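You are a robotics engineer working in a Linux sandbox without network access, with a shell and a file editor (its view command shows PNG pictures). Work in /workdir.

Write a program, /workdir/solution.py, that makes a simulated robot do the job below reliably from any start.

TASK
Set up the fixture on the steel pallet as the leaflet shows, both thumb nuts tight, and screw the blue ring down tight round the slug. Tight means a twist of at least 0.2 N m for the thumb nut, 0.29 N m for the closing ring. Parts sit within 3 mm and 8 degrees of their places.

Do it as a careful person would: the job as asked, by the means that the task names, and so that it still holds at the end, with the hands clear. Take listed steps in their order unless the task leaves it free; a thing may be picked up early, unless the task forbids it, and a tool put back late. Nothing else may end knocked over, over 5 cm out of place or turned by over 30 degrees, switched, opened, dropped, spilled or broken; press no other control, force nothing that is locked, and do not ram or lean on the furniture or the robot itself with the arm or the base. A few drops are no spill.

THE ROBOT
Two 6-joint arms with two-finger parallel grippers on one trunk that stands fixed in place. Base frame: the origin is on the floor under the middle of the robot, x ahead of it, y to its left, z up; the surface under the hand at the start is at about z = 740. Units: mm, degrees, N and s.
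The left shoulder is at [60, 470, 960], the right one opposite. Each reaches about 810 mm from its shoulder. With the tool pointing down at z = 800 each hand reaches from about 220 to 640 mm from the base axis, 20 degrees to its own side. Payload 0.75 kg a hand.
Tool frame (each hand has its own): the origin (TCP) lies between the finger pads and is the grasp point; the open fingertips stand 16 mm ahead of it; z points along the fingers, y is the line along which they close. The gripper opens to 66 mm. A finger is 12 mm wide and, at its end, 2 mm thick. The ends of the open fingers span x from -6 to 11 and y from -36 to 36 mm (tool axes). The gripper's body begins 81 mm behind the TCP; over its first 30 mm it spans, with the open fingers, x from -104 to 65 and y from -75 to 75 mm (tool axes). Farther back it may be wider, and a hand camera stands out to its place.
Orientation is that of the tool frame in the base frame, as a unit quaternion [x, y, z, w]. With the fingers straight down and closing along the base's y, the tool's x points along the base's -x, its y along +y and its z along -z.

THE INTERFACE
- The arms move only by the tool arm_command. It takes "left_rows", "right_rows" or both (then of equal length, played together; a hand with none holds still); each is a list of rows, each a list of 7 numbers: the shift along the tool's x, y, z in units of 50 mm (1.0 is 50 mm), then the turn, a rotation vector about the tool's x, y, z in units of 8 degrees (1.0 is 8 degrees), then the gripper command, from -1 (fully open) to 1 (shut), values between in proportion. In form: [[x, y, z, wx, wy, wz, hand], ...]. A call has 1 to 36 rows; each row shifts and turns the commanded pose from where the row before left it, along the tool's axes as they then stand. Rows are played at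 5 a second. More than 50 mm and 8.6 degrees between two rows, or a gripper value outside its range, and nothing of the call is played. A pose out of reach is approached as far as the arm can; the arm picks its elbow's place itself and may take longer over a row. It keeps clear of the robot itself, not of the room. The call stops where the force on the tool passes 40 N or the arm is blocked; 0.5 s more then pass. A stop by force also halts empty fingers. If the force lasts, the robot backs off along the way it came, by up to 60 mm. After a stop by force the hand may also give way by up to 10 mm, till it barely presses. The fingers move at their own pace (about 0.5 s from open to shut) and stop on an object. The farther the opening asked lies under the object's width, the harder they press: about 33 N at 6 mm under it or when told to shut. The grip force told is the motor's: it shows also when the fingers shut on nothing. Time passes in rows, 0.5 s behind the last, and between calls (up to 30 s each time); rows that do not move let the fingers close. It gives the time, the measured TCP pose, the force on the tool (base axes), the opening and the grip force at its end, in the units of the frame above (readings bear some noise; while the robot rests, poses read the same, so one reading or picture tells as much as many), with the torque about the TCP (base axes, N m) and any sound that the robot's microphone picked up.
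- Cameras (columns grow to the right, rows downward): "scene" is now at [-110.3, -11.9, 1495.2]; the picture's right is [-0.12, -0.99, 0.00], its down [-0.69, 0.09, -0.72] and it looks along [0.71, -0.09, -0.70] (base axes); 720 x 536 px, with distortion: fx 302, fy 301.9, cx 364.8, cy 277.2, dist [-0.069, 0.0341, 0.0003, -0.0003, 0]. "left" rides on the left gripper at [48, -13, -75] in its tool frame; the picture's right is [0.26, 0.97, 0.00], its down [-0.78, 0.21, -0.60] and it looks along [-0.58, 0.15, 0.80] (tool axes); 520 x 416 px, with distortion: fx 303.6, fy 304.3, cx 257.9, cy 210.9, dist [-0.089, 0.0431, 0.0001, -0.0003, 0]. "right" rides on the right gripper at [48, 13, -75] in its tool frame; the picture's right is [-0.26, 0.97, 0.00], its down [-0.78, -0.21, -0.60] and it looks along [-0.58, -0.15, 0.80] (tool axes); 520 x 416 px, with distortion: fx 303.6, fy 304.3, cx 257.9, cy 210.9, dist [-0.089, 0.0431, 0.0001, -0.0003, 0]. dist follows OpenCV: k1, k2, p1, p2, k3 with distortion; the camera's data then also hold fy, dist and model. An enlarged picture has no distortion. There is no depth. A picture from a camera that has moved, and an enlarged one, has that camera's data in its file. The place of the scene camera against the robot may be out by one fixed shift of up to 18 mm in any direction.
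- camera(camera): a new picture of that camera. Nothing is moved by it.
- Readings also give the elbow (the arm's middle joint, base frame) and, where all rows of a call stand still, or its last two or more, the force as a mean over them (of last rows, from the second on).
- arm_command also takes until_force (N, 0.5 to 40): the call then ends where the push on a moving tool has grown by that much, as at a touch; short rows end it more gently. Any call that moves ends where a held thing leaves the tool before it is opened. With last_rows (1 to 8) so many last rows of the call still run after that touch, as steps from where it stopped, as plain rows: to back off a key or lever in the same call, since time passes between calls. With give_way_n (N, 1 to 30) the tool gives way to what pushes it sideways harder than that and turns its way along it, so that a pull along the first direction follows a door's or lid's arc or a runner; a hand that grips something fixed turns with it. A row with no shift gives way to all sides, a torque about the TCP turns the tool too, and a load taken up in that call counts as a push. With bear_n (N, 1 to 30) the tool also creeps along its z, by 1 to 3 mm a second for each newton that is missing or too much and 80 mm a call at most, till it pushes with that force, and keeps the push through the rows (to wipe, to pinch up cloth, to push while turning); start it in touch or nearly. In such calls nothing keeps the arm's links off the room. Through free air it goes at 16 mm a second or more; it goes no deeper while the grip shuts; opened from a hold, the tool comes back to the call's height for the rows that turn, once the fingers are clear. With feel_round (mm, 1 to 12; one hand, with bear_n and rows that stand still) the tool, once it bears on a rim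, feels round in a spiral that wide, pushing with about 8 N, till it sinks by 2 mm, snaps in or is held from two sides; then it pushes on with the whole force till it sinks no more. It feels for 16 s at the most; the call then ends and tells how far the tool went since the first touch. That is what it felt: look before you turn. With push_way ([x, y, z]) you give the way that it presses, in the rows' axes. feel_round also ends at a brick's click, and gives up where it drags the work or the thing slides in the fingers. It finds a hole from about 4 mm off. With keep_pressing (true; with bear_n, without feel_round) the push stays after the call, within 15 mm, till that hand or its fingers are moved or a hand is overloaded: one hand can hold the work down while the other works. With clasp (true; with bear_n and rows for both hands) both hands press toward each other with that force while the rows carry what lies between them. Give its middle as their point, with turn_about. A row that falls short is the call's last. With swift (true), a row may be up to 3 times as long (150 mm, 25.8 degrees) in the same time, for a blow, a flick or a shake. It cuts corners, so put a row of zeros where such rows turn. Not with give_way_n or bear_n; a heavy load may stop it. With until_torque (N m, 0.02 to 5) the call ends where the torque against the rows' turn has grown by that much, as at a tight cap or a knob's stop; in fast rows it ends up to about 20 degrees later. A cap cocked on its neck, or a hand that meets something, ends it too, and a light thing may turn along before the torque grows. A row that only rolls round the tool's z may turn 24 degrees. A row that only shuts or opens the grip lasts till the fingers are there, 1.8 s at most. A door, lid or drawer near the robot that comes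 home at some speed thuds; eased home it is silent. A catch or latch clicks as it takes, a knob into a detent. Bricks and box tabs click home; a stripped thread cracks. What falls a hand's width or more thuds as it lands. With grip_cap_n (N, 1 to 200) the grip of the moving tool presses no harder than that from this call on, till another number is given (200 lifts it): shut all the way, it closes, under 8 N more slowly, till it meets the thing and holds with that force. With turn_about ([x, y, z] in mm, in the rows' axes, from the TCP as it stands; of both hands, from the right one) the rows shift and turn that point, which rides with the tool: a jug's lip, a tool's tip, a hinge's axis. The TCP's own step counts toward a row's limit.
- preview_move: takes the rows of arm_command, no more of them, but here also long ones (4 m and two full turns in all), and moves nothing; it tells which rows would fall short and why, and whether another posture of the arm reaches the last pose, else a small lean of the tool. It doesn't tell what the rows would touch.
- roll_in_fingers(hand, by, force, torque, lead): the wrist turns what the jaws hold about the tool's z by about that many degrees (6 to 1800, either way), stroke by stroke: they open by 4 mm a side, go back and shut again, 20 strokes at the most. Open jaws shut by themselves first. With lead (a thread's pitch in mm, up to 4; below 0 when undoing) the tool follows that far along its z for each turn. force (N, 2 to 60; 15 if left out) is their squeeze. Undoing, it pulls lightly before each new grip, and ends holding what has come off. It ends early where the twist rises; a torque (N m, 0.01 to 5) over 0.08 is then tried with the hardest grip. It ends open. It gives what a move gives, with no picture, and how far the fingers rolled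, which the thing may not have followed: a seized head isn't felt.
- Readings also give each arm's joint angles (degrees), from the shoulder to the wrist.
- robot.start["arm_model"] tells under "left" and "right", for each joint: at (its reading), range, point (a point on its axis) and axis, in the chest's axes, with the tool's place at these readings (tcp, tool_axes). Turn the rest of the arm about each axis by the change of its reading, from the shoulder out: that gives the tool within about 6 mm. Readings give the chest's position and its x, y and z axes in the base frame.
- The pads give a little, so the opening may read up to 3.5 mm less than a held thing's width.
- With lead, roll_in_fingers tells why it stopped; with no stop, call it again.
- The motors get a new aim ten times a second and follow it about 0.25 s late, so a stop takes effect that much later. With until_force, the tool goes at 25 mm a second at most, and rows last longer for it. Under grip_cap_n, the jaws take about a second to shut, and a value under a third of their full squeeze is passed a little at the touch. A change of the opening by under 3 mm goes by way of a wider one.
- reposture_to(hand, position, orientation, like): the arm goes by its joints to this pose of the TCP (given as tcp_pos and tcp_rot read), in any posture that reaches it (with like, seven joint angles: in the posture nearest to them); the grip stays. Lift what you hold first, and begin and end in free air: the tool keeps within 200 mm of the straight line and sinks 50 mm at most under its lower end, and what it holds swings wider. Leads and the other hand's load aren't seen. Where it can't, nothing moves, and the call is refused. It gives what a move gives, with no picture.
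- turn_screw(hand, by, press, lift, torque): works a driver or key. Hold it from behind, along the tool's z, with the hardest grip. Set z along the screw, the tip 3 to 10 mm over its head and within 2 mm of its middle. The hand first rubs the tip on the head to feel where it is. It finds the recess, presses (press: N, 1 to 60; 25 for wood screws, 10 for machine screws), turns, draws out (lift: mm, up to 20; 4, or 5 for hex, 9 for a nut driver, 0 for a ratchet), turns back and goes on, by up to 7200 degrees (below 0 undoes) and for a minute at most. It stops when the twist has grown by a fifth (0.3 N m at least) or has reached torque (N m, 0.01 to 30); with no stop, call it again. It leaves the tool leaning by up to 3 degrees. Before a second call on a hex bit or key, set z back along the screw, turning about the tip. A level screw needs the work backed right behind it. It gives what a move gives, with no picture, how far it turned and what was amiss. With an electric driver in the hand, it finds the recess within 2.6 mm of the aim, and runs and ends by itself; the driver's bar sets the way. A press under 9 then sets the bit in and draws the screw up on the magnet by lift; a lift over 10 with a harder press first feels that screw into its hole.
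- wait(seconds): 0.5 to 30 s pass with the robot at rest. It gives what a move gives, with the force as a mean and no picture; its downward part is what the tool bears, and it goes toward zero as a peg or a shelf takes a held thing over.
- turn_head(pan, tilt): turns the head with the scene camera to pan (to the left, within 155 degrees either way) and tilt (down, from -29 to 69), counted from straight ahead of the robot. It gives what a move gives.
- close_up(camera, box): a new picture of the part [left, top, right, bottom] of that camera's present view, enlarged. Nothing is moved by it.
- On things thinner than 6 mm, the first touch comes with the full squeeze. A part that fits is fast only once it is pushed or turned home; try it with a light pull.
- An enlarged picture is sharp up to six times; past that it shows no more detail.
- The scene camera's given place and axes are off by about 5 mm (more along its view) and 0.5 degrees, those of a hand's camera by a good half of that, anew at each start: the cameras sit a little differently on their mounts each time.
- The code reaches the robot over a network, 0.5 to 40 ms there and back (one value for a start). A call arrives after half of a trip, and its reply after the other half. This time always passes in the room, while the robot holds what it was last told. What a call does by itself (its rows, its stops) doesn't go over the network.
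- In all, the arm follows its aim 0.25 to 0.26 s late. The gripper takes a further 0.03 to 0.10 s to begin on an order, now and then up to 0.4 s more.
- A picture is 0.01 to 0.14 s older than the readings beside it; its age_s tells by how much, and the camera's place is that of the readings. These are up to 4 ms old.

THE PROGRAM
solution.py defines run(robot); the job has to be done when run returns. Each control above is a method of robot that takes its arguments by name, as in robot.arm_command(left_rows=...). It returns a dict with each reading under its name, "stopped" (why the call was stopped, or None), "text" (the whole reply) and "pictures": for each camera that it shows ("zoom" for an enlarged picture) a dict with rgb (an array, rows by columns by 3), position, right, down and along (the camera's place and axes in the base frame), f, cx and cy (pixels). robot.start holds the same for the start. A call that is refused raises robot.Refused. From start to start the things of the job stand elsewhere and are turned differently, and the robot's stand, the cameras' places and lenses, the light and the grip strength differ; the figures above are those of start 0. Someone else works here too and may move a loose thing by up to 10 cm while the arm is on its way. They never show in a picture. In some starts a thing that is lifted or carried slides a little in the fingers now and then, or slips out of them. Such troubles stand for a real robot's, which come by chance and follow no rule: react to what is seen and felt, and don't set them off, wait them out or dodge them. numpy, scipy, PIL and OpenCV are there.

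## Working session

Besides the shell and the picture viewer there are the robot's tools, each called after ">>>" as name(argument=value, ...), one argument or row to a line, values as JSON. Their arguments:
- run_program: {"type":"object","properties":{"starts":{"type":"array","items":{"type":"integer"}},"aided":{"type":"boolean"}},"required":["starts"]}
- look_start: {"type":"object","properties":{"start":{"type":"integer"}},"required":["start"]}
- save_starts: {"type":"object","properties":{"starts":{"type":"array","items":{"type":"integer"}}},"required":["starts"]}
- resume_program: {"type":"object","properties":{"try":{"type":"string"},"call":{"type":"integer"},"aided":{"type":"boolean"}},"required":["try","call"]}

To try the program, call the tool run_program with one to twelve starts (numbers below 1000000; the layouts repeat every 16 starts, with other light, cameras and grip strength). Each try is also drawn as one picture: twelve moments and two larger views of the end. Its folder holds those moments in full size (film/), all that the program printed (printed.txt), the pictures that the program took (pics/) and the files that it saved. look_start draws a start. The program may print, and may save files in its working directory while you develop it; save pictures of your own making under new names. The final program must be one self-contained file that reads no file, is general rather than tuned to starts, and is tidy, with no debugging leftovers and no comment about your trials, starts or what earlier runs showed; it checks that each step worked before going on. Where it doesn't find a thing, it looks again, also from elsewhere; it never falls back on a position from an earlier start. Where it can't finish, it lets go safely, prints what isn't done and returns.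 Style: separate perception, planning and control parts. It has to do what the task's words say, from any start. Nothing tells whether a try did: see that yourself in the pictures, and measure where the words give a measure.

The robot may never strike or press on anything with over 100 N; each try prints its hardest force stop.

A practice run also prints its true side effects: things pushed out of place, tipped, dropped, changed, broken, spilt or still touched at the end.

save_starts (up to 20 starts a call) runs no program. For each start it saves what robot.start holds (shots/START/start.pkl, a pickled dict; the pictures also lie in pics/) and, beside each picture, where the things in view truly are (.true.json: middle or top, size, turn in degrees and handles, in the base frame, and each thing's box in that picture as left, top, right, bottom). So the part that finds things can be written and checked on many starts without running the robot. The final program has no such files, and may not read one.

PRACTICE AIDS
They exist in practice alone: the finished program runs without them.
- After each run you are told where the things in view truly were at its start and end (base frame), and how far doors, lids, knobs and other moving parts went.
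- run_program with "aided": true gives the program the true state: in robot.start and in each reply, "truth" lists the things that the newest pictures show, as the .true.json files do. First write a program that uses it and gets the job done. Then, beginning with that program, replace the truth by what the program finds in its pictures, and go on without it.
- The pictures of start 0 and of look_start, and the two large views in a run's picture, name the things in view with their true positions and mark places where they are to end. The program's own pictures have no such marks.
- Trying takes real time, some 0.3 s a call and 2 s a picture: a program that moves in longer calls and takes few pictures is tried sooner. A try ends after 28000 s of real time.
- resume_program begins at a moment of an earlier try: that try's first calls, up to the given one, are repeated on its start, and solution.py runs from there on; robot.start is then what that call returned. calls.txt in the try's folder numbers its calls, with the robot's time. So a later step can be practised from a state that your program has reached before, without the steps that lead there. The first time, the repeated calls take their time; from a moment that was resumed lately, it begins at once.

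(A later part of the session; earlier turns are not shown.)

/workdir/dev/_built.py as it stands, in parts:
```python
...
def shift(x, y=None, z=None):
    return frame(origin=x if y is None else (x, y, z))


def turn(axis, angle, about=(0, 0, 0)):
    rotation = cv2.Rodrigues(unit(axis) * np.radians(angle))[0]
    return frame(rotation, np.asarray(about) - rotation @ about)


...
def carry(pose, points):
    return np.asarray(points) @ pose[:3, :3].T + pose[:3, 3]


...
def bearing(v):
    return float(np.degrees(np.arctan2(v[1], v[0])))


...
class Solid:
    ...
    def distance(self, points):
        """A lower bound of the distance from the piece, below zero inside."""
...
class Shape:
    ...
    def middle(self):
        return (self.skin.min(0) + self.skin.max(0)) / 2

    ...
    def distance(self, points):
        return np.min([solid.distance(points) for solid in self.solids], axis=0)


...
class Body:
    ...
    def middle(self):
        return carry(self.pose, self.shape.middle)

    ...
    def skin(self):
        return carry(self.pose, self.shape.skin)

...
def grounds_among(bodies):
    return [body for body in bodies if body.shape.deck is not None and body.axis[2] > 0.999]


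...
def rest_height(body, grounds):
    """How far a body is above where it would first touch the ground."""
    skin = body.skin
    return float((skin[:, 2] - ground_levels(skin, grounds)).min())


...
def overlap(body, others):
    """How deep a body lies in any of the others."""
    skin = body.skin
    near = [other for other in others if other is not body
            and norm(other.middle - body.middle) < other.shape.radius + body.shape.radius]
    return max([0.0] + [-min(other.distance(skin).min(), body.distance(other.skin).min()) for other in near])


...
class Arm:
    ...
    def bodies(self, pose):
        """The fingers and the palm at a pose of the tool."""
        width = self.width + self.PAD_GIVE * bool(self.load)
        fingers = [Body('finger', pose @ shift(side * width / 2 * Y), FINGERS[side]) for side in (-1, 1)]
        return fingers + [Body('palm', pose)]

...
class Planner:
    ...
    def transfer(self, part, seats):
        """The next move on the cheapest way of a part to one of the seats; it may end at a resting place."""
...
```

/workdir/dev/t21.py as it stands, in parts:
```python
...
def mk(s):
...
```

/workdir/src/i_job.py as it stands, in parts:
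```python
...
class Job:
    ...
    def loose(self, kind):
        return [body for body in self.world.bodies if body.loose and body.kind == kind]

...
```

```bash
cd /workdir/dev; cat > t56.py <<'EOF'
# round parts rolled against something -> planner coverage.  t56.py N S..
import os; os.environ['OPENBLAS_NUM_THREADS']='1'
from t21 import *
R=dict(pin=5,slug=12.5,nut=13,ring=29)
N=int(sys.argv[1])
for s in map(int,sys.argv[2:]):
    job=mk(s); w=job.world; P=job.handler.planner; rnd=np.random.default_rng(s)
    for seats in job.groups:
        kind=seats[0].kind
        if kind in R:
            part=job.loose(kind)[0]; n=0
            while n<N:
                wall=[w.pallet,w.board,w.board,next(b for b in w.bodies if b.kind=='holder')][rnd.integers(4)]
                half=(wall.shape.skin.max(0)-wall.shape.skin.min(0))[:2]/2; k=rnd.integers(2); sg=rnd.choice([-1,1])
                p=np.zeros(3); p[k]=sg*(half[k]+60); p[1-k]=rnd.uniform(-1,1)*half[1-k]*0.9; way=np.zeros(3); way[k]=-sg
                p=carry(wall.pose,p); way=wall.pose[:3,:3]@way; p[2]=(BENCH_Z if wall is w.board else BOARD_Z)+R[kind]
                pose=shift(p)@turn(Z,bearing(way)+rnd.choice([90,-90])+rnd.normal(0,3 if kind in('pin','slug') else 12))@turn(Y,90)@shift(-part.shape.middle)
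                if p[0]<230: continue
                for d in np.arange(0,70,0.5):
                    part.pose=shift(d*way)@pose
                    if wall.distance(part.skin[part.skin[:,2]>p[2]-R[kind]+1]).min()<0.3: break
                if overlap(part,w.bodies)>1.5 or (wall is not w.board and rest_height(part,grounds_among(w.bodies[1:2]))>2): continue
                n+=1; t0=time.time(); pl=P.transfer(part,seats)
                print(s,kind,wall.kind,(part.middle-w.pallet.middle)[:2].round(),part.middle.round(),'->','NONE' if pl.arm is None else f'{pl.cost:.1f} w{pl.grasp.width:.0f}',f'{time.time()-t0:.0f}s',flush=True)
        for seat,part in zip(seats,job.loose(kind)):
            part.pose=seat.pose; part.loose=False; seat.part=part
        for seat in seats: seat.part=None
EOF
(timeout 560 python3 t56.py 4 0 5 9 > /tmp/a1.txt 2>&1 & timeout 560 python3 t56.py 4 3 8 11 > /tmp/a2.txt 2>&1; wait); cat /tmp/a[12].txt | sort -k2,3 | cut -c1-100; cat /tmp/a[12].txt > /tmp/roll0.txt
```

```text
0 nut board [-107.  284.] [302. 227. 753.] -> NONE 4s
0 nut board [173.  46.] [582. -12. 753.] -> NONE 4s
3 nut board [  43. -283.] [ 438. -232.  753.] -> NONE 4s
5 nut board [ 173. -130.] [619. -20. 753.] -> NONE 4s
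0 nut holder [-83. 145.] [326.  87. 771.] -> 20.0 w26 6s
0 nut holder [-91. 253.] [318. 196. 771.] -> 12.5 w26 6s
11 nut holder [-118.  197.] [297. 349. 771.] -> NONE 5s
11 nut holder [-63. 204.] [352. 356. 771.] -> 11.1 w26 6s
11 nut holder [-84. 253.] [330. 405. 771.] -> 11.5 w26 5s
3 nut holder [-85. 147.] [311. 198. 771.] -> NONE 5s
3 nut holder [-95. 147.] [301. 199. 771.] -> NONE 5s
5 nut holder [-120.  226.] [326. 336. 771.] -> NONE 4s
5 nut holder [-65. 214.] [381. 325. 771.] -> 11.3 w26 5s
8 nut holder [-62. 207.] [380. 112. 771.] -> 12.7 w26 5s
8 nut holder [-88. 146.] [354.  51. 771.] -> 11.6 w26 5s
9 nut holder [-103.  145.] [344. 147. 771.] -> 10.7 w26 6s
9 nut holder [-86. 255.] [361. 257. 771.] -> 12.5 w26 6s
11 nut pallet [ 6. 98.] [421. 250. 771.] -> 17.9 w26 5s
3 nut pallet [-63.  -4.] [332.  47. 771.] -> NONE 4s
5 nut pallet [-17.  99.] [429. 209. 771.] -> 16.0 w26 4s
8 nut pallet [ -8. -98.] [ 434. -193.  771.] -> NONE 4s
8 nut pallet [-63. -20.] [ 379. -115.  771.] -> 16.0 w26 4s
9 nut pallet [-63.  32.] [384.  34. 771.] -> 17.9 w26 5s
9 nut pallet [-64. -20.] [383. -18. 771.] -> 18.0 w26 6s
0 pin board [ -36. -275.] [ 373. -333.  745.] -> NONE 3s
11 pin board [ 126. -274.] [ 541. -122.  745.] -> NONE 3s
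3 pin board [-54. 275.] [341. 326. 745.] -> NONE 3s
3 pin board [164. -53.] [560.  -2. 745.] -> NONE 3s
5 pin board [ -95. -277.] [ 351. -167.  745.] -> NONE 3s
5 pin board [164.   9.] [611. 119. 745.] -> NONE 3s
8 pin board [  61. -275.] [ 503. -370.  745.] -> NONE 3s
8 pin board [165. -29.] [ 608. -124.  745.] -> NONE 3s
9 pin board [-120. -275.] [ 327. -273.  745.] -> NONE 3s
9 pin board [-146.   50.] [301.  52. 745.] -> NONE 3s
9 pin board [-146.  174.] [301. 177. 745.] -> NONE 3s
0 pin holder [-109.  167.] [300. 110. 763.] -> NONE 3s
11 pin holder [-110.  190.] [305. 342. 763.] -> NONE 4s
3 pin holder [-97. 155.] [298. 207. 763.] -> NONE 3s
5 pin holder [-89. 154.] [357. 264. 763.] -> NONE 3s
0 pin pallet [ 56. -31.] [465. -88. 763.] -> NONE 3s
0 pin pallet [-56.  16.] [353. -41. 763.] -> NONE 3s
11 pin pallet [-10.  90.] [405. 242. 763.] -> NONE 4s
11 pin pallet [56. 49.] [470. 201. 763.] -> NONE 4s
3 pin pallet [  2. -90.] [397. -39. 763.] -> NONE 3s
5 pin pallet [-13. -92.] [433.  19. 763.] -> NONE 3s
8 pin pallet [-27. -91.] [ 415. -186.  763.] -> NONE 3s
8 pin pallet [22. 90.] [465.  -5. 763.] -> NONE 3s
9 pin pallet [ 1. 91.] [448.  94. 763.] -> NONE 3s
0 ring board [  10. -296.] [ 419. -354.  769.] -> 3.9 w58 1s
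11 ring board [  20. -294.] [ 435. -142.  769.] -> 6.5 w58 1s
11 ring board [ 64. 298.] [479. 450. 769.] -> 3.9 w58 1s
3 ring board [ 187. -217.] [ 582. -166.  769.] -> NONE 3s
5 ring board [ 34. 297.] [480. 407. 769.] -> 6.9 w58 3s
5 ring board [-168.  116.] [278. 226. 769.] -> 9.0 w58 3s
8 ring board [ 185. -124.] [ 628. -219.  769.] -> NONE 3s
8 ring board [ 41. 296.] [484. 201. 769.] -> 8.2 w58 3s
9 ring board [ 186. -238.] [ 633. -236.  769.] -> 4.3 w58 1s
9 ring board [-167.  145.] [280. 147. 769.] -> 8.2 w58 3s
9 ring board [188.  57.] [635.  60. 769.] -> 5.3 w58 1s
0 ring holder [-48. 232.] [361. 175. 787.] -> 5.2 w58 1s
0 ring holder [-82. 269.] [327. 212. 787.] -> 8.7 w58 2s
11 ring holder [-134.  222.] [280. 374. 787.] -> 9.2 w58 3s
3 ring holder [-134.  208.] [261. 259. 787.] -> 7.9 w58 3s
3 ring holder [-46. 225.] [349. 277. 787.] -> 4.2 w58 1s
3 ring holder [-96. 132.] [299. 183. 787.] -> 6.6 w58 2s
5 ring holder [-133.  179.] [314. 289. 787.] -> 5.2 w58 1s
5 ring holder [-81. 130.] [365. 240. 787.] -> 4.5 w58 1s
0 ring pallet [-12. 115.] [397.  57. 787.] -> 4.7 w58 1s
11 ring pallet [ 36. 114.] [451. 266. 787.] -> 4.0 w58 1s
8 ring pallet [  3. 113.] [445.  18. 787.] -> 6.2 w58 1s
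8 ring pallet [  4. 113.] [446.  18. 787.] -> 8.8 w58 3s
9 ring pallet [ 80. -35.] [527. -33. 787.] -> 12.6 w58 3s
0 slug board [120. 283.] [529. 225. 753.] -> NONE 3s
11 slug board [  22. -283.] [ 436. -131.  753.] -> NONE 3s
11 slug board [  52. -284.] [ 467. -132.  753.] -> NONE 3s
3 slug board [173.  54.] [568. 106. 752.] -> NONE 3s
5 slug board [  83. -282.] [ 530. -172.  753.] -> NONE 3s
5 slug board [ 175. -168.] [621. -58. 752.] -> NONE 3s
9 slug board [  92. -283.] [ 539. -280.  753.] -> NONE 3s
9 slug board [ 109. -282.] [ 556. -280.  753.] -> NONE 3s
0 slug holder [-63. 188.] [346. 131. 771.] -> 18.7 w25 5s
0 slug holder [-83. 252.] [326. 195. 771.] -> 4.6 w25 1s
11 slug holder [-63. 229.] [352. 381. 770.] -> 5.4 w25 1s
11 slug holder [-99. 147.] [316. 299. 770.] -> 9.6 w25 5s
3 slug holder [-99. 253.] [297. 304. 771.] -> 9.6 w25 5s
8 slug holder [-101.  253.] [341. 158. 770.] -> 8.7 w25 4s
0 slug pallet [-26. -99.] [ 383. -156.  770.] -> NONE 4s
3 slug pallet [-20. -99.] [375. -48. 771.] -> NONE 4s
3 slug pallet [-63.  57.] [333. 108. 770.] -> NONE 4s
5 slug pallet [ 63. -45.] [509.  65. 770.] -> NONE 3s
5 slug pallet [-65.   0.] [381. 110. 771.] -> NONE 4s
8 slug pallet [ 35. 100.] [478.   5. 770.] -> NONE 4s
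8 slug pallet [-21. -99.] [ 421. -194.  771.] -> NONE 4s
8 slug pallet [64. 75.] [506. -20. 770.] -> 5.0 w25 1s
9 slug pallet [-25. -98.] [422. -96. 771.] -> NONE 3s
9 slug pallet [-65. -28.] [382. -25. 771.] -> NONE 4s
```

```bash
cd /workdir; ls; ls src dev; wc -l src/*
```

```text
dev
pics
runs
shots
solution.py
src
start0
tab.py
v
dev:
__pycache__
_built.py
bev0.py
build.py
cmp.py
dimfit.py
drops.py
e1.py
e10.py
e11.py
e12.py
e13.py
e14.py
e15.py
e2.py
e3.py
e4.py
e5.py
e6.py
e7.py
e8.py
e9.py
explib.py
hooks.py
lib.py
looks.py
mont.py
nutq.py
pal.py
plot.py
raw.py
rec.py
sub.py
sum.py
t1.py
t10.py
t11.py
t12.py
t13.py
t14.py
t15.py
t16.py
t17.py
t18.py
t19.py
t2.py
t20.py
t21.py
t22.py
t23.py
t24.py
t25.py
t26.py
t27.py
t28.py
t29.py
t3.py
t30.py
t31.py
t32.py
t33.py
t34.py
t35.py
t36.py
t37.py
t38.py
t39.py
t4.py
t40.py
t41.py
t42.py
t43.py
t44.py
t45.py
t46.py
t47.py
t48.py
t49.py
t5.py
t50.py
t51.py
t52.py
t53.py
t54.py
t55.py
t56.py
t6.py
t7.py
t8.py
t9.py
tr.py
tw.py
verify.py

src:
a_geometry.py
b_models.py
c_vision.py
d_survey.py
e_world.py
f_kinematics.py
g_arm.py
h_plan.py
i_job.py
   266 src/a_geometry.py
   159 src/b_models.py
   311 src/c_vision.py
   388 src/d_survey.py
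   335 src/e_world.py
    75 src/f_kinematics.py
   285 src/g_arm.py
   448 src/h_plan.py
   525 src/i_job.py
  2792 total
## Turner class (screwing) rewritten 15:10. hooks.py limits STEPS_PER_GROUP to 10 in dev builds.
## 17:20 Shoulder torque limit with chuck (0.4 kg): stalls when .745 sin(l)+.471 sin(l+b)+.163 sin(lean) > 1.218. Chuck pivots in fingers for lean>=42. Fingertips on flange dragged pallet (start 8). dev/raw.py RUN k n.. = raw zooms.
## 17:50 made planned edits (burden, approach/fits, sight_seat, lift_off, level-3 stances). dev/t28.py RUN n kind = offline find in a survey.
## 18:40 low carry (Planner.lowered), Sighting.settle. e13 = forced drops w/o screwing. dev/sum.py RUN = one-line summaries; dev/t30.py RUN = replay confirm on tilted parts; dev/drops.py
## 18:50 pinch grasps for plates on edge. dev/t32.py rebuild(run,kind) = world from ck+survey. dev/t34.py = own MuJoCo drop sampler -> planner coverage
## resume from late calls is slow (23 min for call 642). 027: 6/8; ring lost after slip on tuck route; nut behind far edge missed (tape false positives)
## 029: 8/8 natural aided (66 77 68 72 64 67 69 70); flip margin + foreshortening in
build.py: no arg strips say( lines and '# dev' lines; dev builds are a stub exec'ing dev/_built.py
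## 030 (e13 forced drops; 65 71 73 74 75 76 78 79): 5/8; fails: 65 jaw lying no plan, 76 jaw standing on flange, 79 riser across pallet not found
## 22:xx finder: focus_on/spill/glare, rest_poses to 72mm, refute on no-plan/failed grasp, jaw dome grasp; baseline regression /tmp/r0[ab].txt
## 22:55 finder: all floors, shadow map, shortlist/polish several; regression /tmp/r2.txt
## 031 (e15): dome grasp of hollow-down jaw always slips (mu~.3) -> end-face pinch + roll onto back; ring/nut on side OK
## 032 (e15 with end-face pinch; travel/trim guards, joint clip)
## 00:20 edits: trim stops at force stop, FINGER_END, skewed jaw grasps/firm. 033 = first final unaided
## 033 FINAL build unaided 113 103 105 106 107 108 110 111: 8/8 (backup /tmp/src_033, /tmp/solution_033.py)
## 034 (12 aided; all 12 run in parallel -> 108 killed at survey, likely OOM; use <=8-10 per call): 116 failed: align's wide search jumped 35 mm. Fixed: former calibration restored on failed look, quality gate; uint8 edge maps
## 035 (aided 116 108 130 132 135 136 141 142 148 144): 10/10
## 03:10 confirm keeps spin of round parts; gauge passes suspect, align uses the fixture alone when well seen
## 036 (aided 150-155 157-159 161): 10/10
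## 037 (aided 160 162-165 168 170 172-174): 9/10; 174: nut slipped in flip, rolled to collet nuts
```

```bash
cd /workdir; cat src/d_survey.py
```

```text
def stitch(views, f):
    """One picture from several that were taken from the same place."""
    corners = np.vstack([(np.array([(4, 4), view.size - 5]) - view.centre) / view.f * f for view in views])
    low, high = corners.min(0), corners.max(0)
    grid = np.stack(np.meshgrid(*(np.arange(a, b).astype(np.float32) for a, b in zip(low, high))), -1)
    total, weights = np.zeros(grid.shape[:2] + (3,), np.float32), np.zeros(grid.shape[:2], np.float32)
    for view in views:
        pixels = grid * np.float32(view.f / f) + np.float32(view.centre)
        weight = np.minimum(pixels, np.float32(view.size - 1) - pixels).min(-1).clip(0, 12)
        colours = view.sample(cv2.GaussianBlur(view.rgb, (0, 0), 0.4 * view.f / f), pixels).astype(np.float32)
        shared = (weight > 0) & (weights > 0)
        if shared.any():
            colours *= np.median((total[shared] / weights[shared, None] + 1) / (colours[shared] + 1))
        total += colours * weight[..., None]
        weights += weight
    right, down, along = views[0].pose[:3, :3].T
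    return View(dict(rgb=(total / weights.clip(1e-3)[..., None]).clip(0, 255).astype(np.uint8), f=f,
                     cx=-low[0], cy=-low[1], right=right, down=down, along=along, position=views[0].eye))


def blur(image, size):
    """A wide Gaussian blur, worked out on a smaller copy."""
    step = max(1.0, size / 3)
    small = cv2.resize(image, None, fx=1 / step, fy=1 / step, interpolation=cv2.INTER_AREA)
    return cv2.resize(cv2.GaussianBlur(small, (0, 0), size / step), image.shape[::-1], interpolation=cv2.INTER_CUBIC)


def colour_maps(view, wood):
    """How well each pixel has each colour of the kit, given the colour of the wood in that light."""
    smooth = cv2.GaussianBlur(view.rgb, (0, 0), 0.8).astype(np.float32)
    rgb = np.log((smooth + 4) / (wood + 4).astype(np.float32))
    light, cool, red = rgb.mean(2), rgb[..., 2] - rgb[..., 0], rgb[..., 0] - rgb[..., 1]

    def ramp(values, zero, one):
        return ((values - zero) / (one - zero)).clip(0, 1)

    return dict(blue=ramp(cool, 0.75, 1.1) * ramp(light, -2.4, -1.9),
                gold=ramp(cool, -0.3, -0.55) * ramp(light, -2.2, -1.7),
                glare=ramp(smooth[..., 1], 236, 248) * ramp(light, 0.02, 0.08),
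                black=ramp(light - 0.35 * ramp(cool, 0.1, 0.3), -0.95, -1.25) * ramp(cool, 1.1, 0.8) * ramp(cool, -0.8, -0.5),
                shadow=ramp(light, -0.8, -1.0) * ramp(cool, 0.2, 0.05) * ramp(cool, -0.55, -0.3),
                steel=ramp(cool, 0.08, 0.2) * ramp(cool, 0.95, 0.7) * ramp(light, -1.3, -0.9) * ramp(red, 0.1, 0.04),
                paper=ramp(cool, 0.12, 0.25) * ramp(cool, 0.95, 0.7) * ramp(light, -0.05, 0.1),
                wood=ramp(np.abs(cool + 0.03), 0.3, 0.18) * ramp(light, -1.1, -0.8))


COLOUR = dict(board='wood', pallet='steel', holder='blue', riser='gold', chuck='steel', ring='blue', slug='steel',
              jaw='black', nut='gold', pin='steel', finger='black', palm='black')
CLEAR_SCORE = dict(pallet=0.45, holder=0.7, riser=0.75, chuck=0.7, ring=0.66, slug=0.6, jaw=0.65, nut=0.7, pin=0.6)


def face_points(view, body, others):
    """Pixels of the body's skin that should show its own colour; bare metal shows it facing up."""
    skin = body.skin
    if COLOUR[body.kind] == 'steel':
        skin = skin[body.distance(skin + 2.5 * Z) > 2.2]
    skin = skin[::max(1, len(skin) // 120)]
    if len(skin) and body.kind not in ('jaw', 'ring'):
        skin = skin + 0.12 * (skin.mean(0) - skin)
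    for other in others:
        if other is not body and len(skin):
            skin = skin[~hidden(skin, view.eye, other)]
    return view.project(skin)[0]


def stances(kind, level):
    """Ways that a part may rest, as turns about its middle: the plain ones first, then ever odder ones."""
    if kind in ROUND_KINDS:
        rod = kind in ('pin', 'slug')
        tilts = ((0,), (90,), (70,), (25, 48)) if rod else ((0,), (18, 34, 48, 180), (65, 90, 115, 135, 155), ())
        steps = {0: 1, 180: 1, 90: 18 if rod else 24}
        yaws = lambda tilt: np.linspace(0, 180 if rod and tilt == 90 else 360, steps.get(tilt, 16), endpoint=False)
        return [turn(Z, yaw) @ turn(Y, tilt) for tilt in tilts[level] for yaw in yaws(tilt)]
    if kind == 'jaw':
        tilts = ([turn(X, 0)], [turn(X, 90)] + [turn(X, -90) @ turn(Z, roll) for roll in (0, -15, 15)],
                 [turn(X, 180)] + [turn(X, -90) @ turn(Z, roll) for roll in (-35, 35)],
                 [turn(heading(way), tilt) for tilt in (30, 62, 118, 150) for way in range(0, 360, 45)])[level]
        return [turn(Z, yaw) @ tilt for tilt in tilts for yaw in range(0, 360, 15 if level < 3 else 24)]
    tilts = ([turn(X, 0)], [turn(axis, sign * angle) for axis, angle in ((Y, 12), (X, 22)) for sign in (-1, 1)],
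             [turn(X, 90), turn(X, -90), turn(X, 38), turn(X, -38), turn(X, 160), turn(X, -160)],
             [turn(Y, pitch) @ turn(X, roll) for pitch in (-28, -14, 14, 28) for roll in (-50, -25, 0, 25, 50)])[level]
    return [turn(Z, yaw) @ tilt for tilt in tilts for yaw in range(0, 180, 5 if level < 3 else 8)]


def grounds_among(bodies):
    return [body for body in bodies if body.shape.deck is not None and body.axis[2] > 0.999]


def ground_levels(points, grounds):
    """The height of the bench or of the highest of the grounds under each point."""
    floor = np.full(len(points), BENCH_Z)
    for ground in grounds:
        local = carry(inverse(ground.pose), points)
        local[:, 2] = ground.shape.deck - 4
        inside = ground.shape.solids[0].distance(local) < -0.8
        floor = np.where(inside, np.maximum(floor, ground.pose[2, 3] + ground.shape.deck), floor)
    return floor


def rest_height(body, grounds):
    """How far a body is above where it would first touch the ground."""
    skin = body.skin
    return float((skin[:, 2] - ground_levels(skin, grounds)).min())


def rest_poses(body, eye, grounds):
    """The places along the line of sight where a body could rest: on a ground or beside it."""
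    way = unit(body.middle - eye)
    way = way / -way[2]
    start = shift(way * (body.skin[:, 2].min() - BENCH_Z)) @ body.pose
    lifts = np.arange(0.0, 72.0, 2.0)
    heights = np.array([rest_height(body.at(shift(-way * lift) @ start), grounds) for lift in lifts])
    free = heights > -1.5
    firsts = np.flatnonzero(free & ~np.r_[False, free[:-1]])
    poses = [shift(-way * (lifts[i] - heights[i] * (heights[i] < 2.5))) @ start for i in firsts]
    return poses or [body.pose]


def overlap(body, others):
    """How deep a body lies in any of the others."""
    skin = body.skin
    near = [other for other in others if other is not body
            and norm(other.middle - body.middle) < other.shape.radius + body.shape.radius]
    return max([0.0] + [-min(other.distance(skin).min(), body.distance(other.skin).min()) for other in near])


def cover(view, bodies):
    """A mask of the pixels that the bodies take up."""
    mask = np.zeros(view.rgb.shape[:2], np.uint8)
    for body in bodies:
        for solid in body.shape.solids:
            skin = body.shape.skin[solid.distance(body.shape.skin) < 0.5]
            pixels = view.project(carry(body.pose, skin))[0].clip(-5000, 5000)
            cv2.fillConvexPoly(mask, cv2.convexHull(pixels.round().astype(np.int32)), 1)
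    return mask


def shortlist(scored, per_place):
    """Scored bodies, the best first, with no more than so many in one place."""
    chosen = []
    for score, body in sorted(scored, key=lambda entry: -entry[0]):
        if score > 0 and sum(norm(body.middle - other.middle) < 15 for _, other in chosen) < per_place:
            chosen.append((score, body))
    return chosen


class Finder:
    """Looks for parts in one view of the bench."""

    def __init__(self, view, board=None, refuted=()):
        self.view, self.board, self.refuted = view, board, refuted
        self.scale = view.f / norm(view.on_level(view.size / 2, BOARD_Z) - view.eye)
        self.colours = colour_maps(view, self.wood_colour())
        self.paper = self.printed_sheets()
        self.bench = self.bench_top()
        self.colour = self.taken = self.claimed = None

    def wood_colour(self):
        grid = np.stack(np.meshgrid(np.linspace(-1, 1, 40), np.linspace(-1, 1, 24)), -1).reshape(-1, 2)
        if self.board:
            pixels = self.view.project(carry(self.board.pose, np.c_[grid * (BOARD_SIZE / 2 - 15), 0 * grid[:, 0]]))[0]
        else:
            pixels = self.view.size / 2 * (1 + 0.6 * grid)
        return np.median(self.view.sample(self.view.rgb, pixels[None])[0], axis=0)

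    def tape(self):
        """A mask of the yellow strips that are too long and too narrow for a nut."""
        gold = (self.colours['gold'] > 0.3).astype(np.uint8)
        wide = cv2.morphologyEx(gold, cv2.MORPH_OPEN, np.ones((round(17 * self.scale),) * 2))
        contours = cv2.findContours(gold & ~wide, cv2.RETR_EXTERNAL, cv2.CHAIN_APPROX_SIMPLE)[0]
        strips = [contour for contour in contours if max(cv2.minAreaRect(contour)[1]) > 50 * self.scale]
        return cv2.drawContours(np.zeros_like(gold), strips, -1, 1, cv2.FILLED) & ~wide

    def printed_sheets(self):
        """A mask of the leaflets, whose pictures look like parts."""
        sheets = np.zeros(self.view.rgb.shape[:2], np.uint8)
        white = cv2.morphologyEx((self.colours['paper'] > 0.5).astype(np.uint8), cv2.MORPH_CLOSE, np.ones((5, 5)))
        for contour in cv2.findContours(white, cv2.RETR_EXTERNAL, cv2.CHAIN_APPROX_SIMPLE)[0]:
            if cv2.contourArea(contour) > (50 * self.scale) ** 2 and contour[:, 0, 1].min() < 0.06 * self.view.size[1]:
                cv2.fillConvexPoly(sheets, cv2.convexHull(contour), 1)
        return sheets

    def bench_top(self):
        """A mask of the bench, with all that stands on it."""
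        wood = (np.maximum(self.colours['wood'], self.colours['gold']) > 0.5).astype(np.uint8)
        wood = cv2.morphologyEx(cv2.morphologyEx(wood, cv2.MORPH_OPEN, np.ones((3, 3))), cv2.MORPH_CLOSE, np.ones((7, 7)))
        contour = max(cv2.findContours(wood, cv2.RETR_EXTERNAL, cv2.CHAIN_APPROX_SIMPLE)[0], key=cv2.contourArea)
        return cv2.fillConvexPoly(np.zeros_like(wood), cv2.convexHull(contour), 1)

    def off_board(self, points):
        if not self.board:
            return np.zeros(len(points))
        return (np.abs(carry(inverse(self.board.pose), points)[:, :2]) - BOARD_SIZE / 2).max(1).clip(0)

    def focus_on(self, kind, known):
        """Notes where a part's colour shows, and which areas and edges the known things account for."""
        self.colour = self.colours[COLOUR[kind]]
        if COLOUR[kind] == 'gold':
            self.colour = np.maximum(self.colour, self.colours['glare']) * (1 - self.tape() * (kind == 'nut'))
        self.taken = cover(self.view, [body for body in known if COLOUR[body.kind] == COLOUR[kind]]) | self.paper
        self.claimed = np.zeros_like(self.colour)
        for body in known:
            for pixel in Trace(self.view, body, known).pixels:
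                cv2.circle(self.claimed, tuple(pixel.round().astype(int)), round(1.5 * self.scale), 1.0, -1)

    def colour_share(self, body, known):
        pixels = face_points(self.view, body, known)
        pixels = pixels[self.view.contains(pixels)]
        return float(self.view.sample(self.colour, pixels[None]).mean()) if len(pixels) > 2 else 0.0

    def spots(self, kind, count=5):
        """Points round which the part's colour gathers, unless a known thing or a stripe accounts for it."""
        colour = self.colour * cv2.erode(self.bench & ~self.taken, np.ones((5, 5)))
        size = dict(nut=7, jaw=11, ring=16, holder=16).get(kind, 24) * self.scale
        near = blur(colour, size)
        mass = near - 0.8 * blur(colour, 2.5 * size)
        pixels = np.argwhere((mass >= cv2.dilate(mass, np.ones((int(2 * size) + 1,) * 2))) & (mass > 0.04))[:, ::-1]
        ring = 1.5 * SHAPES[kind].radius * self.scale * np.array([heading(angle)[:2] for angle in range(0, 360, 10)])
        spots = []
        for pixel, point in zip(pixels, self.view.on_level(pixels, BOARD_Z + 10)):
            flanks = self.view.sample(near, [pixel + ring]).reshape(2, -1).min(0).max()
            merit = min(mass[pixel[1], pixel[0]], near[pixel[1], pixel[0]] - 1.2 * flanks)
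            if merit > 0.02:
                spots.append((merit / (1 + (self.off_board(point[None])[0] / 70) ** 2), point))
        return [point for _, point in sorted(spots, key=lambda spot: -spot[0])[:count]]

    def grid(self, step):
        """Points all over the bench near the board. Polished rods mirror the wood and make no spots."""
        half = BOARD_SIZE / 2 + 110
        xy = np.stack(np.meshgrid(*(np.arange(-h, h + step / 2, step) for h in half)), -1).reshape(-1, 2)
        points = carry(self.board.pose, np.c_[xy, np.full(len(xy), 10.0)])
        return points[self.view.contains(self.view.project(points)[0], 10)]

    def credit(self, body, known):
        """How believable a pose is by its colour and its place, from 0 to 1."""
        foot = self.view.project(body.middle * (1, 1, 0) + Z * body.skin[:, 2].min())[0][None, None]
        if self.view.sample(self.paper, foot).any() or overlap(body, known) > 12:
            return 0.0
        colour = self.colour_share(body, known)
        if body.kind == 'chuck' and abs(body.axis[2]) < 0.95:  # tilted steel mirrors the wood
            colour = max(colour, 0.45)
        far = np.clip((self.off_board(body.middle[None])[0] - 45) / 40, 0, 1)
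        pixels = Trace(self.view, body).pixels
        borrowed = self.view.sample(self.claimed, pixels[None]).mean() if len(pixels) else 0.0
        doubts = sum(body.resembles(other) for other in self.refuted)
        doubts += body.skin[:, 2].min() > BOARD_Z + 10
        return min(1.0, 0.45 + 0.8 * colour) * (1 - 0.25 * far) * min(1.0, 1.15 - 0.7 * borrowed) * 0.8 ** doubts

    def spill(self, body):
        """How much of a part's colour lies just outside its outline, with nothing known to account for it."""
        if COLOUR[body.kind] == 'steel':
            return 0.0
        hull = cv2.convexHull(self.view.project(body.skin)[0].astype(np.float32))[:, 0]
        hull = np.vstack([hull, hull[:1]])
        along = np.cumsum(np.r_[0, np.linalg.norm(np.diff(hull, axis=0), axis=1)])
        rim = np.stack([np.interp(np.linspace(0, along[-1], 48, endpoint=False), along, axis) for axis in hull.T], 1)
        rim += 3 * self.scale * unit(np.roll(rim, -1, 0) - np.roll(rim, 1, 0))[:, ::-1] * (1, -1)
        colour, taken, shadow = (self.view.sample(image, [rim]) for image in (self.colour, self.taken, self.colours['shadow']))
        return float((colour * (1 - taken) * (1 - shadow)).mean())

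    def guesses(self, kind, level, known):
        """Rough poses of a part, the likeliest first."""
        view, shape, rod = self.view, SHAPES[kind], kind in ('pin', 'slug')
        points, reach = (self.grid(90), 52) if rod else (self.spots(kind), 8 + 0.4 * shape.radius)
        if kind in PLATES:
            points += [body.middle for body in known if body.kind == 'pallet']
        places = [(point, pose[2, 3]) for point in points
                  for pose in rest_poses(Body('nut', shift(point)), view.eye, grounds_among(known))]
        result = []
        for (point, floor), stance in itertools.product(places, stances(kind, level)):
            body, way = Body(kind, shift(point) @ stance @ shift(-shape.middle)), unit(point - view.eye)
            body.pose = shift(way / way[2] * (max(floor, BOARD_Z) - 10 * (level > 0) - body.skin[:, 2].min())) @ body.pose
            cell = 0.9 + shape.radius / 70
            for score, move in best_shifts(view, [body], [], reach, 5 if rod and not level else 2, cell):
                result.append((score, body.at(shift(levelled(move, way)) @ body.pose)))
        result = [(score * self.credit(body, known), body) for score, body in sorted(result, key=lambda entry: -entry[0])[:120]]
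        return [body for _, body in shortlist(result, 6 if level else 2)[:12]]

    def refine(self, rough, level, known):
        """Fits a rough pose, keeping the part on its ground; gives the best score and body."""
        view, best = self.view, (0.0, rough)
        grounds = grounds_among(known)
        tilt = 0.05 if level == 0 else 10
        for pose in rest_poses(rough, view.eye, grounds):
            body = rough.at(pose)
            for rounds in (WIDE[:3], FINE):
                fit([view], [body], [Freedom([body], body.middle, spread((6, 6, 0.1), (tilt, tilt, 8)))], known, rounds)
                body.pose = min(rest_poses(body, view.eye, grounds), key=lambda p: gap(p, body.pose)[0])
            share, visible = agreement([view], body, known)
            score = share * visible / (0.75 + 0.25 * visible) * self.credit(body, known) * (overlap(body, known) < 3.5)
            best = max(best, (score * min(1.0, 1.05 - self.spill(body)) - 0.03 * level, body), key=lambda entry: entry[0])
        return best

    def polish(self, best, level, known):
        """Tries the fit again from poses round the best one."""
        for axis, angle in itertools.product((X, Y, Z), (-1, 1)):
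            body = best[1]
            rough = body.at(turn(body.pose[:3, :3] @ axis, angle * 250 / body.shape.radius, body.middle) @ body.pose)
            best = max(best, self.refine(rough, level, known), key=lambda entry: entry[0])
        return best

    def find_in(self, seat, known):
        """The likeliest pose of a part in the guide of a seat, with its score."""
        view, best = self.view, (0.0, None)
        self.focus_on(seat.kind, known)
        for height in np.arange(0, seat.entry + 3, 4.0):
            body = Body(seat.kind, shift(height * Z) @ seat.pose)
            fit([view], [body], [Freedom([body], body.middle, spread((0.4, 0.4, 2.5), 1.0))], known)
            colour = self.colour_share(body, known)
            best = max(best, (agreement([view], body, known)[0] * min(1.0, 0.3 + colour), body), key=lambda entry: entry[0])
        return best

    def find(self, kind, known):
        """The likeliest pose of a part of this kind that is not among the known things, with its score."""
        best, sure = (0.0, None), CLEAR_SCORE[kind]
        self.focus_on(kind, known)
        for level in range(4):
            found = []
            for rough in self.guesses(kind, level, known):
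                found.append(self.refine(rough, level, known))
                if found[-1][0] > sure + 0.06:
                    break
            for result in shortlist(found, 2)[:2 * level + 1]:
                if level and result[0] > max(0.15, best[0] - 0.15):
                    result = self.polish(result, level, known)
                best = max(best, result, key=lambda entry: entry[0])
            if best[0] > sure - 0.15 * (level == 2):
                break
        return best


def locate_kit(view):
    """Finds the pallet and the board, and corrects the view's pose by their known sizes."""
    finder, start, best = Finder(view), view.pose, (0.0,)
    finder.focus_on('pallet', [])
    for rough in finder.guesses('pallet', 0, [])[:4]:
        for climb in (0, 14, -14):
            view.pose = shift(Z * climb) @ start
            pixel = finder.view.project(shift(Z * climb)[:3, 3] + rough.middle)[0]
            middle = view.on_level(pixel, BOARD_Z + rough.shape.middle[2])
            pallet = rough.at(shift(middle - rough.middle) @ rough.pose)
            fit([view], [pallet], [Freedom([pallet], middle, spread((6, 6, 0.01), (0.01, 0.01, 5)))])
            board = Body('board', pallet.pose)
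            move = best_shifts(view, [board], [pallet], 45, cell_mm=2.0)[0][1]
            board.pose = shift(view.on_level(view.project(board.pose[:3, 3] + move)[0], BOARD_Z) * (1, 1, 0)
                               - board.pose[:3, 3] * (1, 1, 0)) @ board.pose
            freedoms = [Freedom([body], body.middle, spread((15, 15, 0.01), (0.01, 0.01, 2))) for body in (pallet, board)]
            freedoms.append(Freedom([view], view.eye, spread((0.01, 0.01, 12), (0.4, 0.4, 0.01))))
            fit([view], [pallet, board], freedoms, [pallet], ((4, 4),) + WIDE)
            score = min(agreement([view], body, [pallet])[0] for body in (pallet, board))
            best = max(best, (score, view.pose, pallet, board), key=lambda entry: entry[0])
        if best[0] > 0.65:
            break
    view.pose = best[1] if best[0] else start
    return best[2:] if best[0] > 0.45 else None


class Terrain:
    """How high unknown things beside the board may stand, judged by their outlines in one view."""

    CELL = 5.0

    def __init__(self, finder, known):
        view, colours = finder.view, finder.colours
        strange = (np.maximum(colours['wood'], colours['gold']) < 0.4) & (cv2.erode(finder.bench, np.ones((15, 15))) > 0)
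        strange = (strange | (finder.paper > 0)) & (cv2.dilate(cover(view, known), np.ones((9, 9))) == 0)
        strange = cv2.morphologyEx(strange.astype(np.uint8), cv2.MORPH_OPEN, np.ones((3, 3)))
        gap_px = int(14 * finder.scale)
        strange = cv2.morphologyEx(strange, cv2.MORPH_CLOSE, np.ones((gap_px, 3)))
        self.corner = finder.board.middle[:2] - 480
        xy = self.corner + self.CELL * np.stack(np.meshgrid(np.arange(192), np.arange(192), indexing='ij'), -1)
        feet = view.project(np.dstack([xy, np.full(xy.shape[:2], BENCH_Z)]))[0]
        rising = view.contains(feet)
        self.heights = np.zeros(xy.shape[:2], np.float32)
        for height in range(0, 280, 6):
            pixels = view.project(np.dstack([xy, np.full(xy.shape[:2], BENCH_Z + height)]))[0]
            rising &= view.sample(strange, pixels) > 0
            self.heights[rising] = height + 6
        tall = cv2.dilate(self.heights * (self.heights > 14), np.ones((3, 3)))
        inward = cv2.distanceTransform((tall > 0).astype(np.uint8), cv2.DIST_L2, 3) * self.CELL
        self.heights = BENCH_Z + np.minimum(tall, 10 + 3.5 * inward)

    def clearance(self, points):
        cells = ((points[:, :2] - self.corner) / self.CELL).round().astype(int).clip(0, 191)
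        heights = self.heights[cells[:, 0], cells[:, 1]]
        return (points[:, 2] - heights) * np.where(heights > BENCH_Z, 0.6, 1.0)
```

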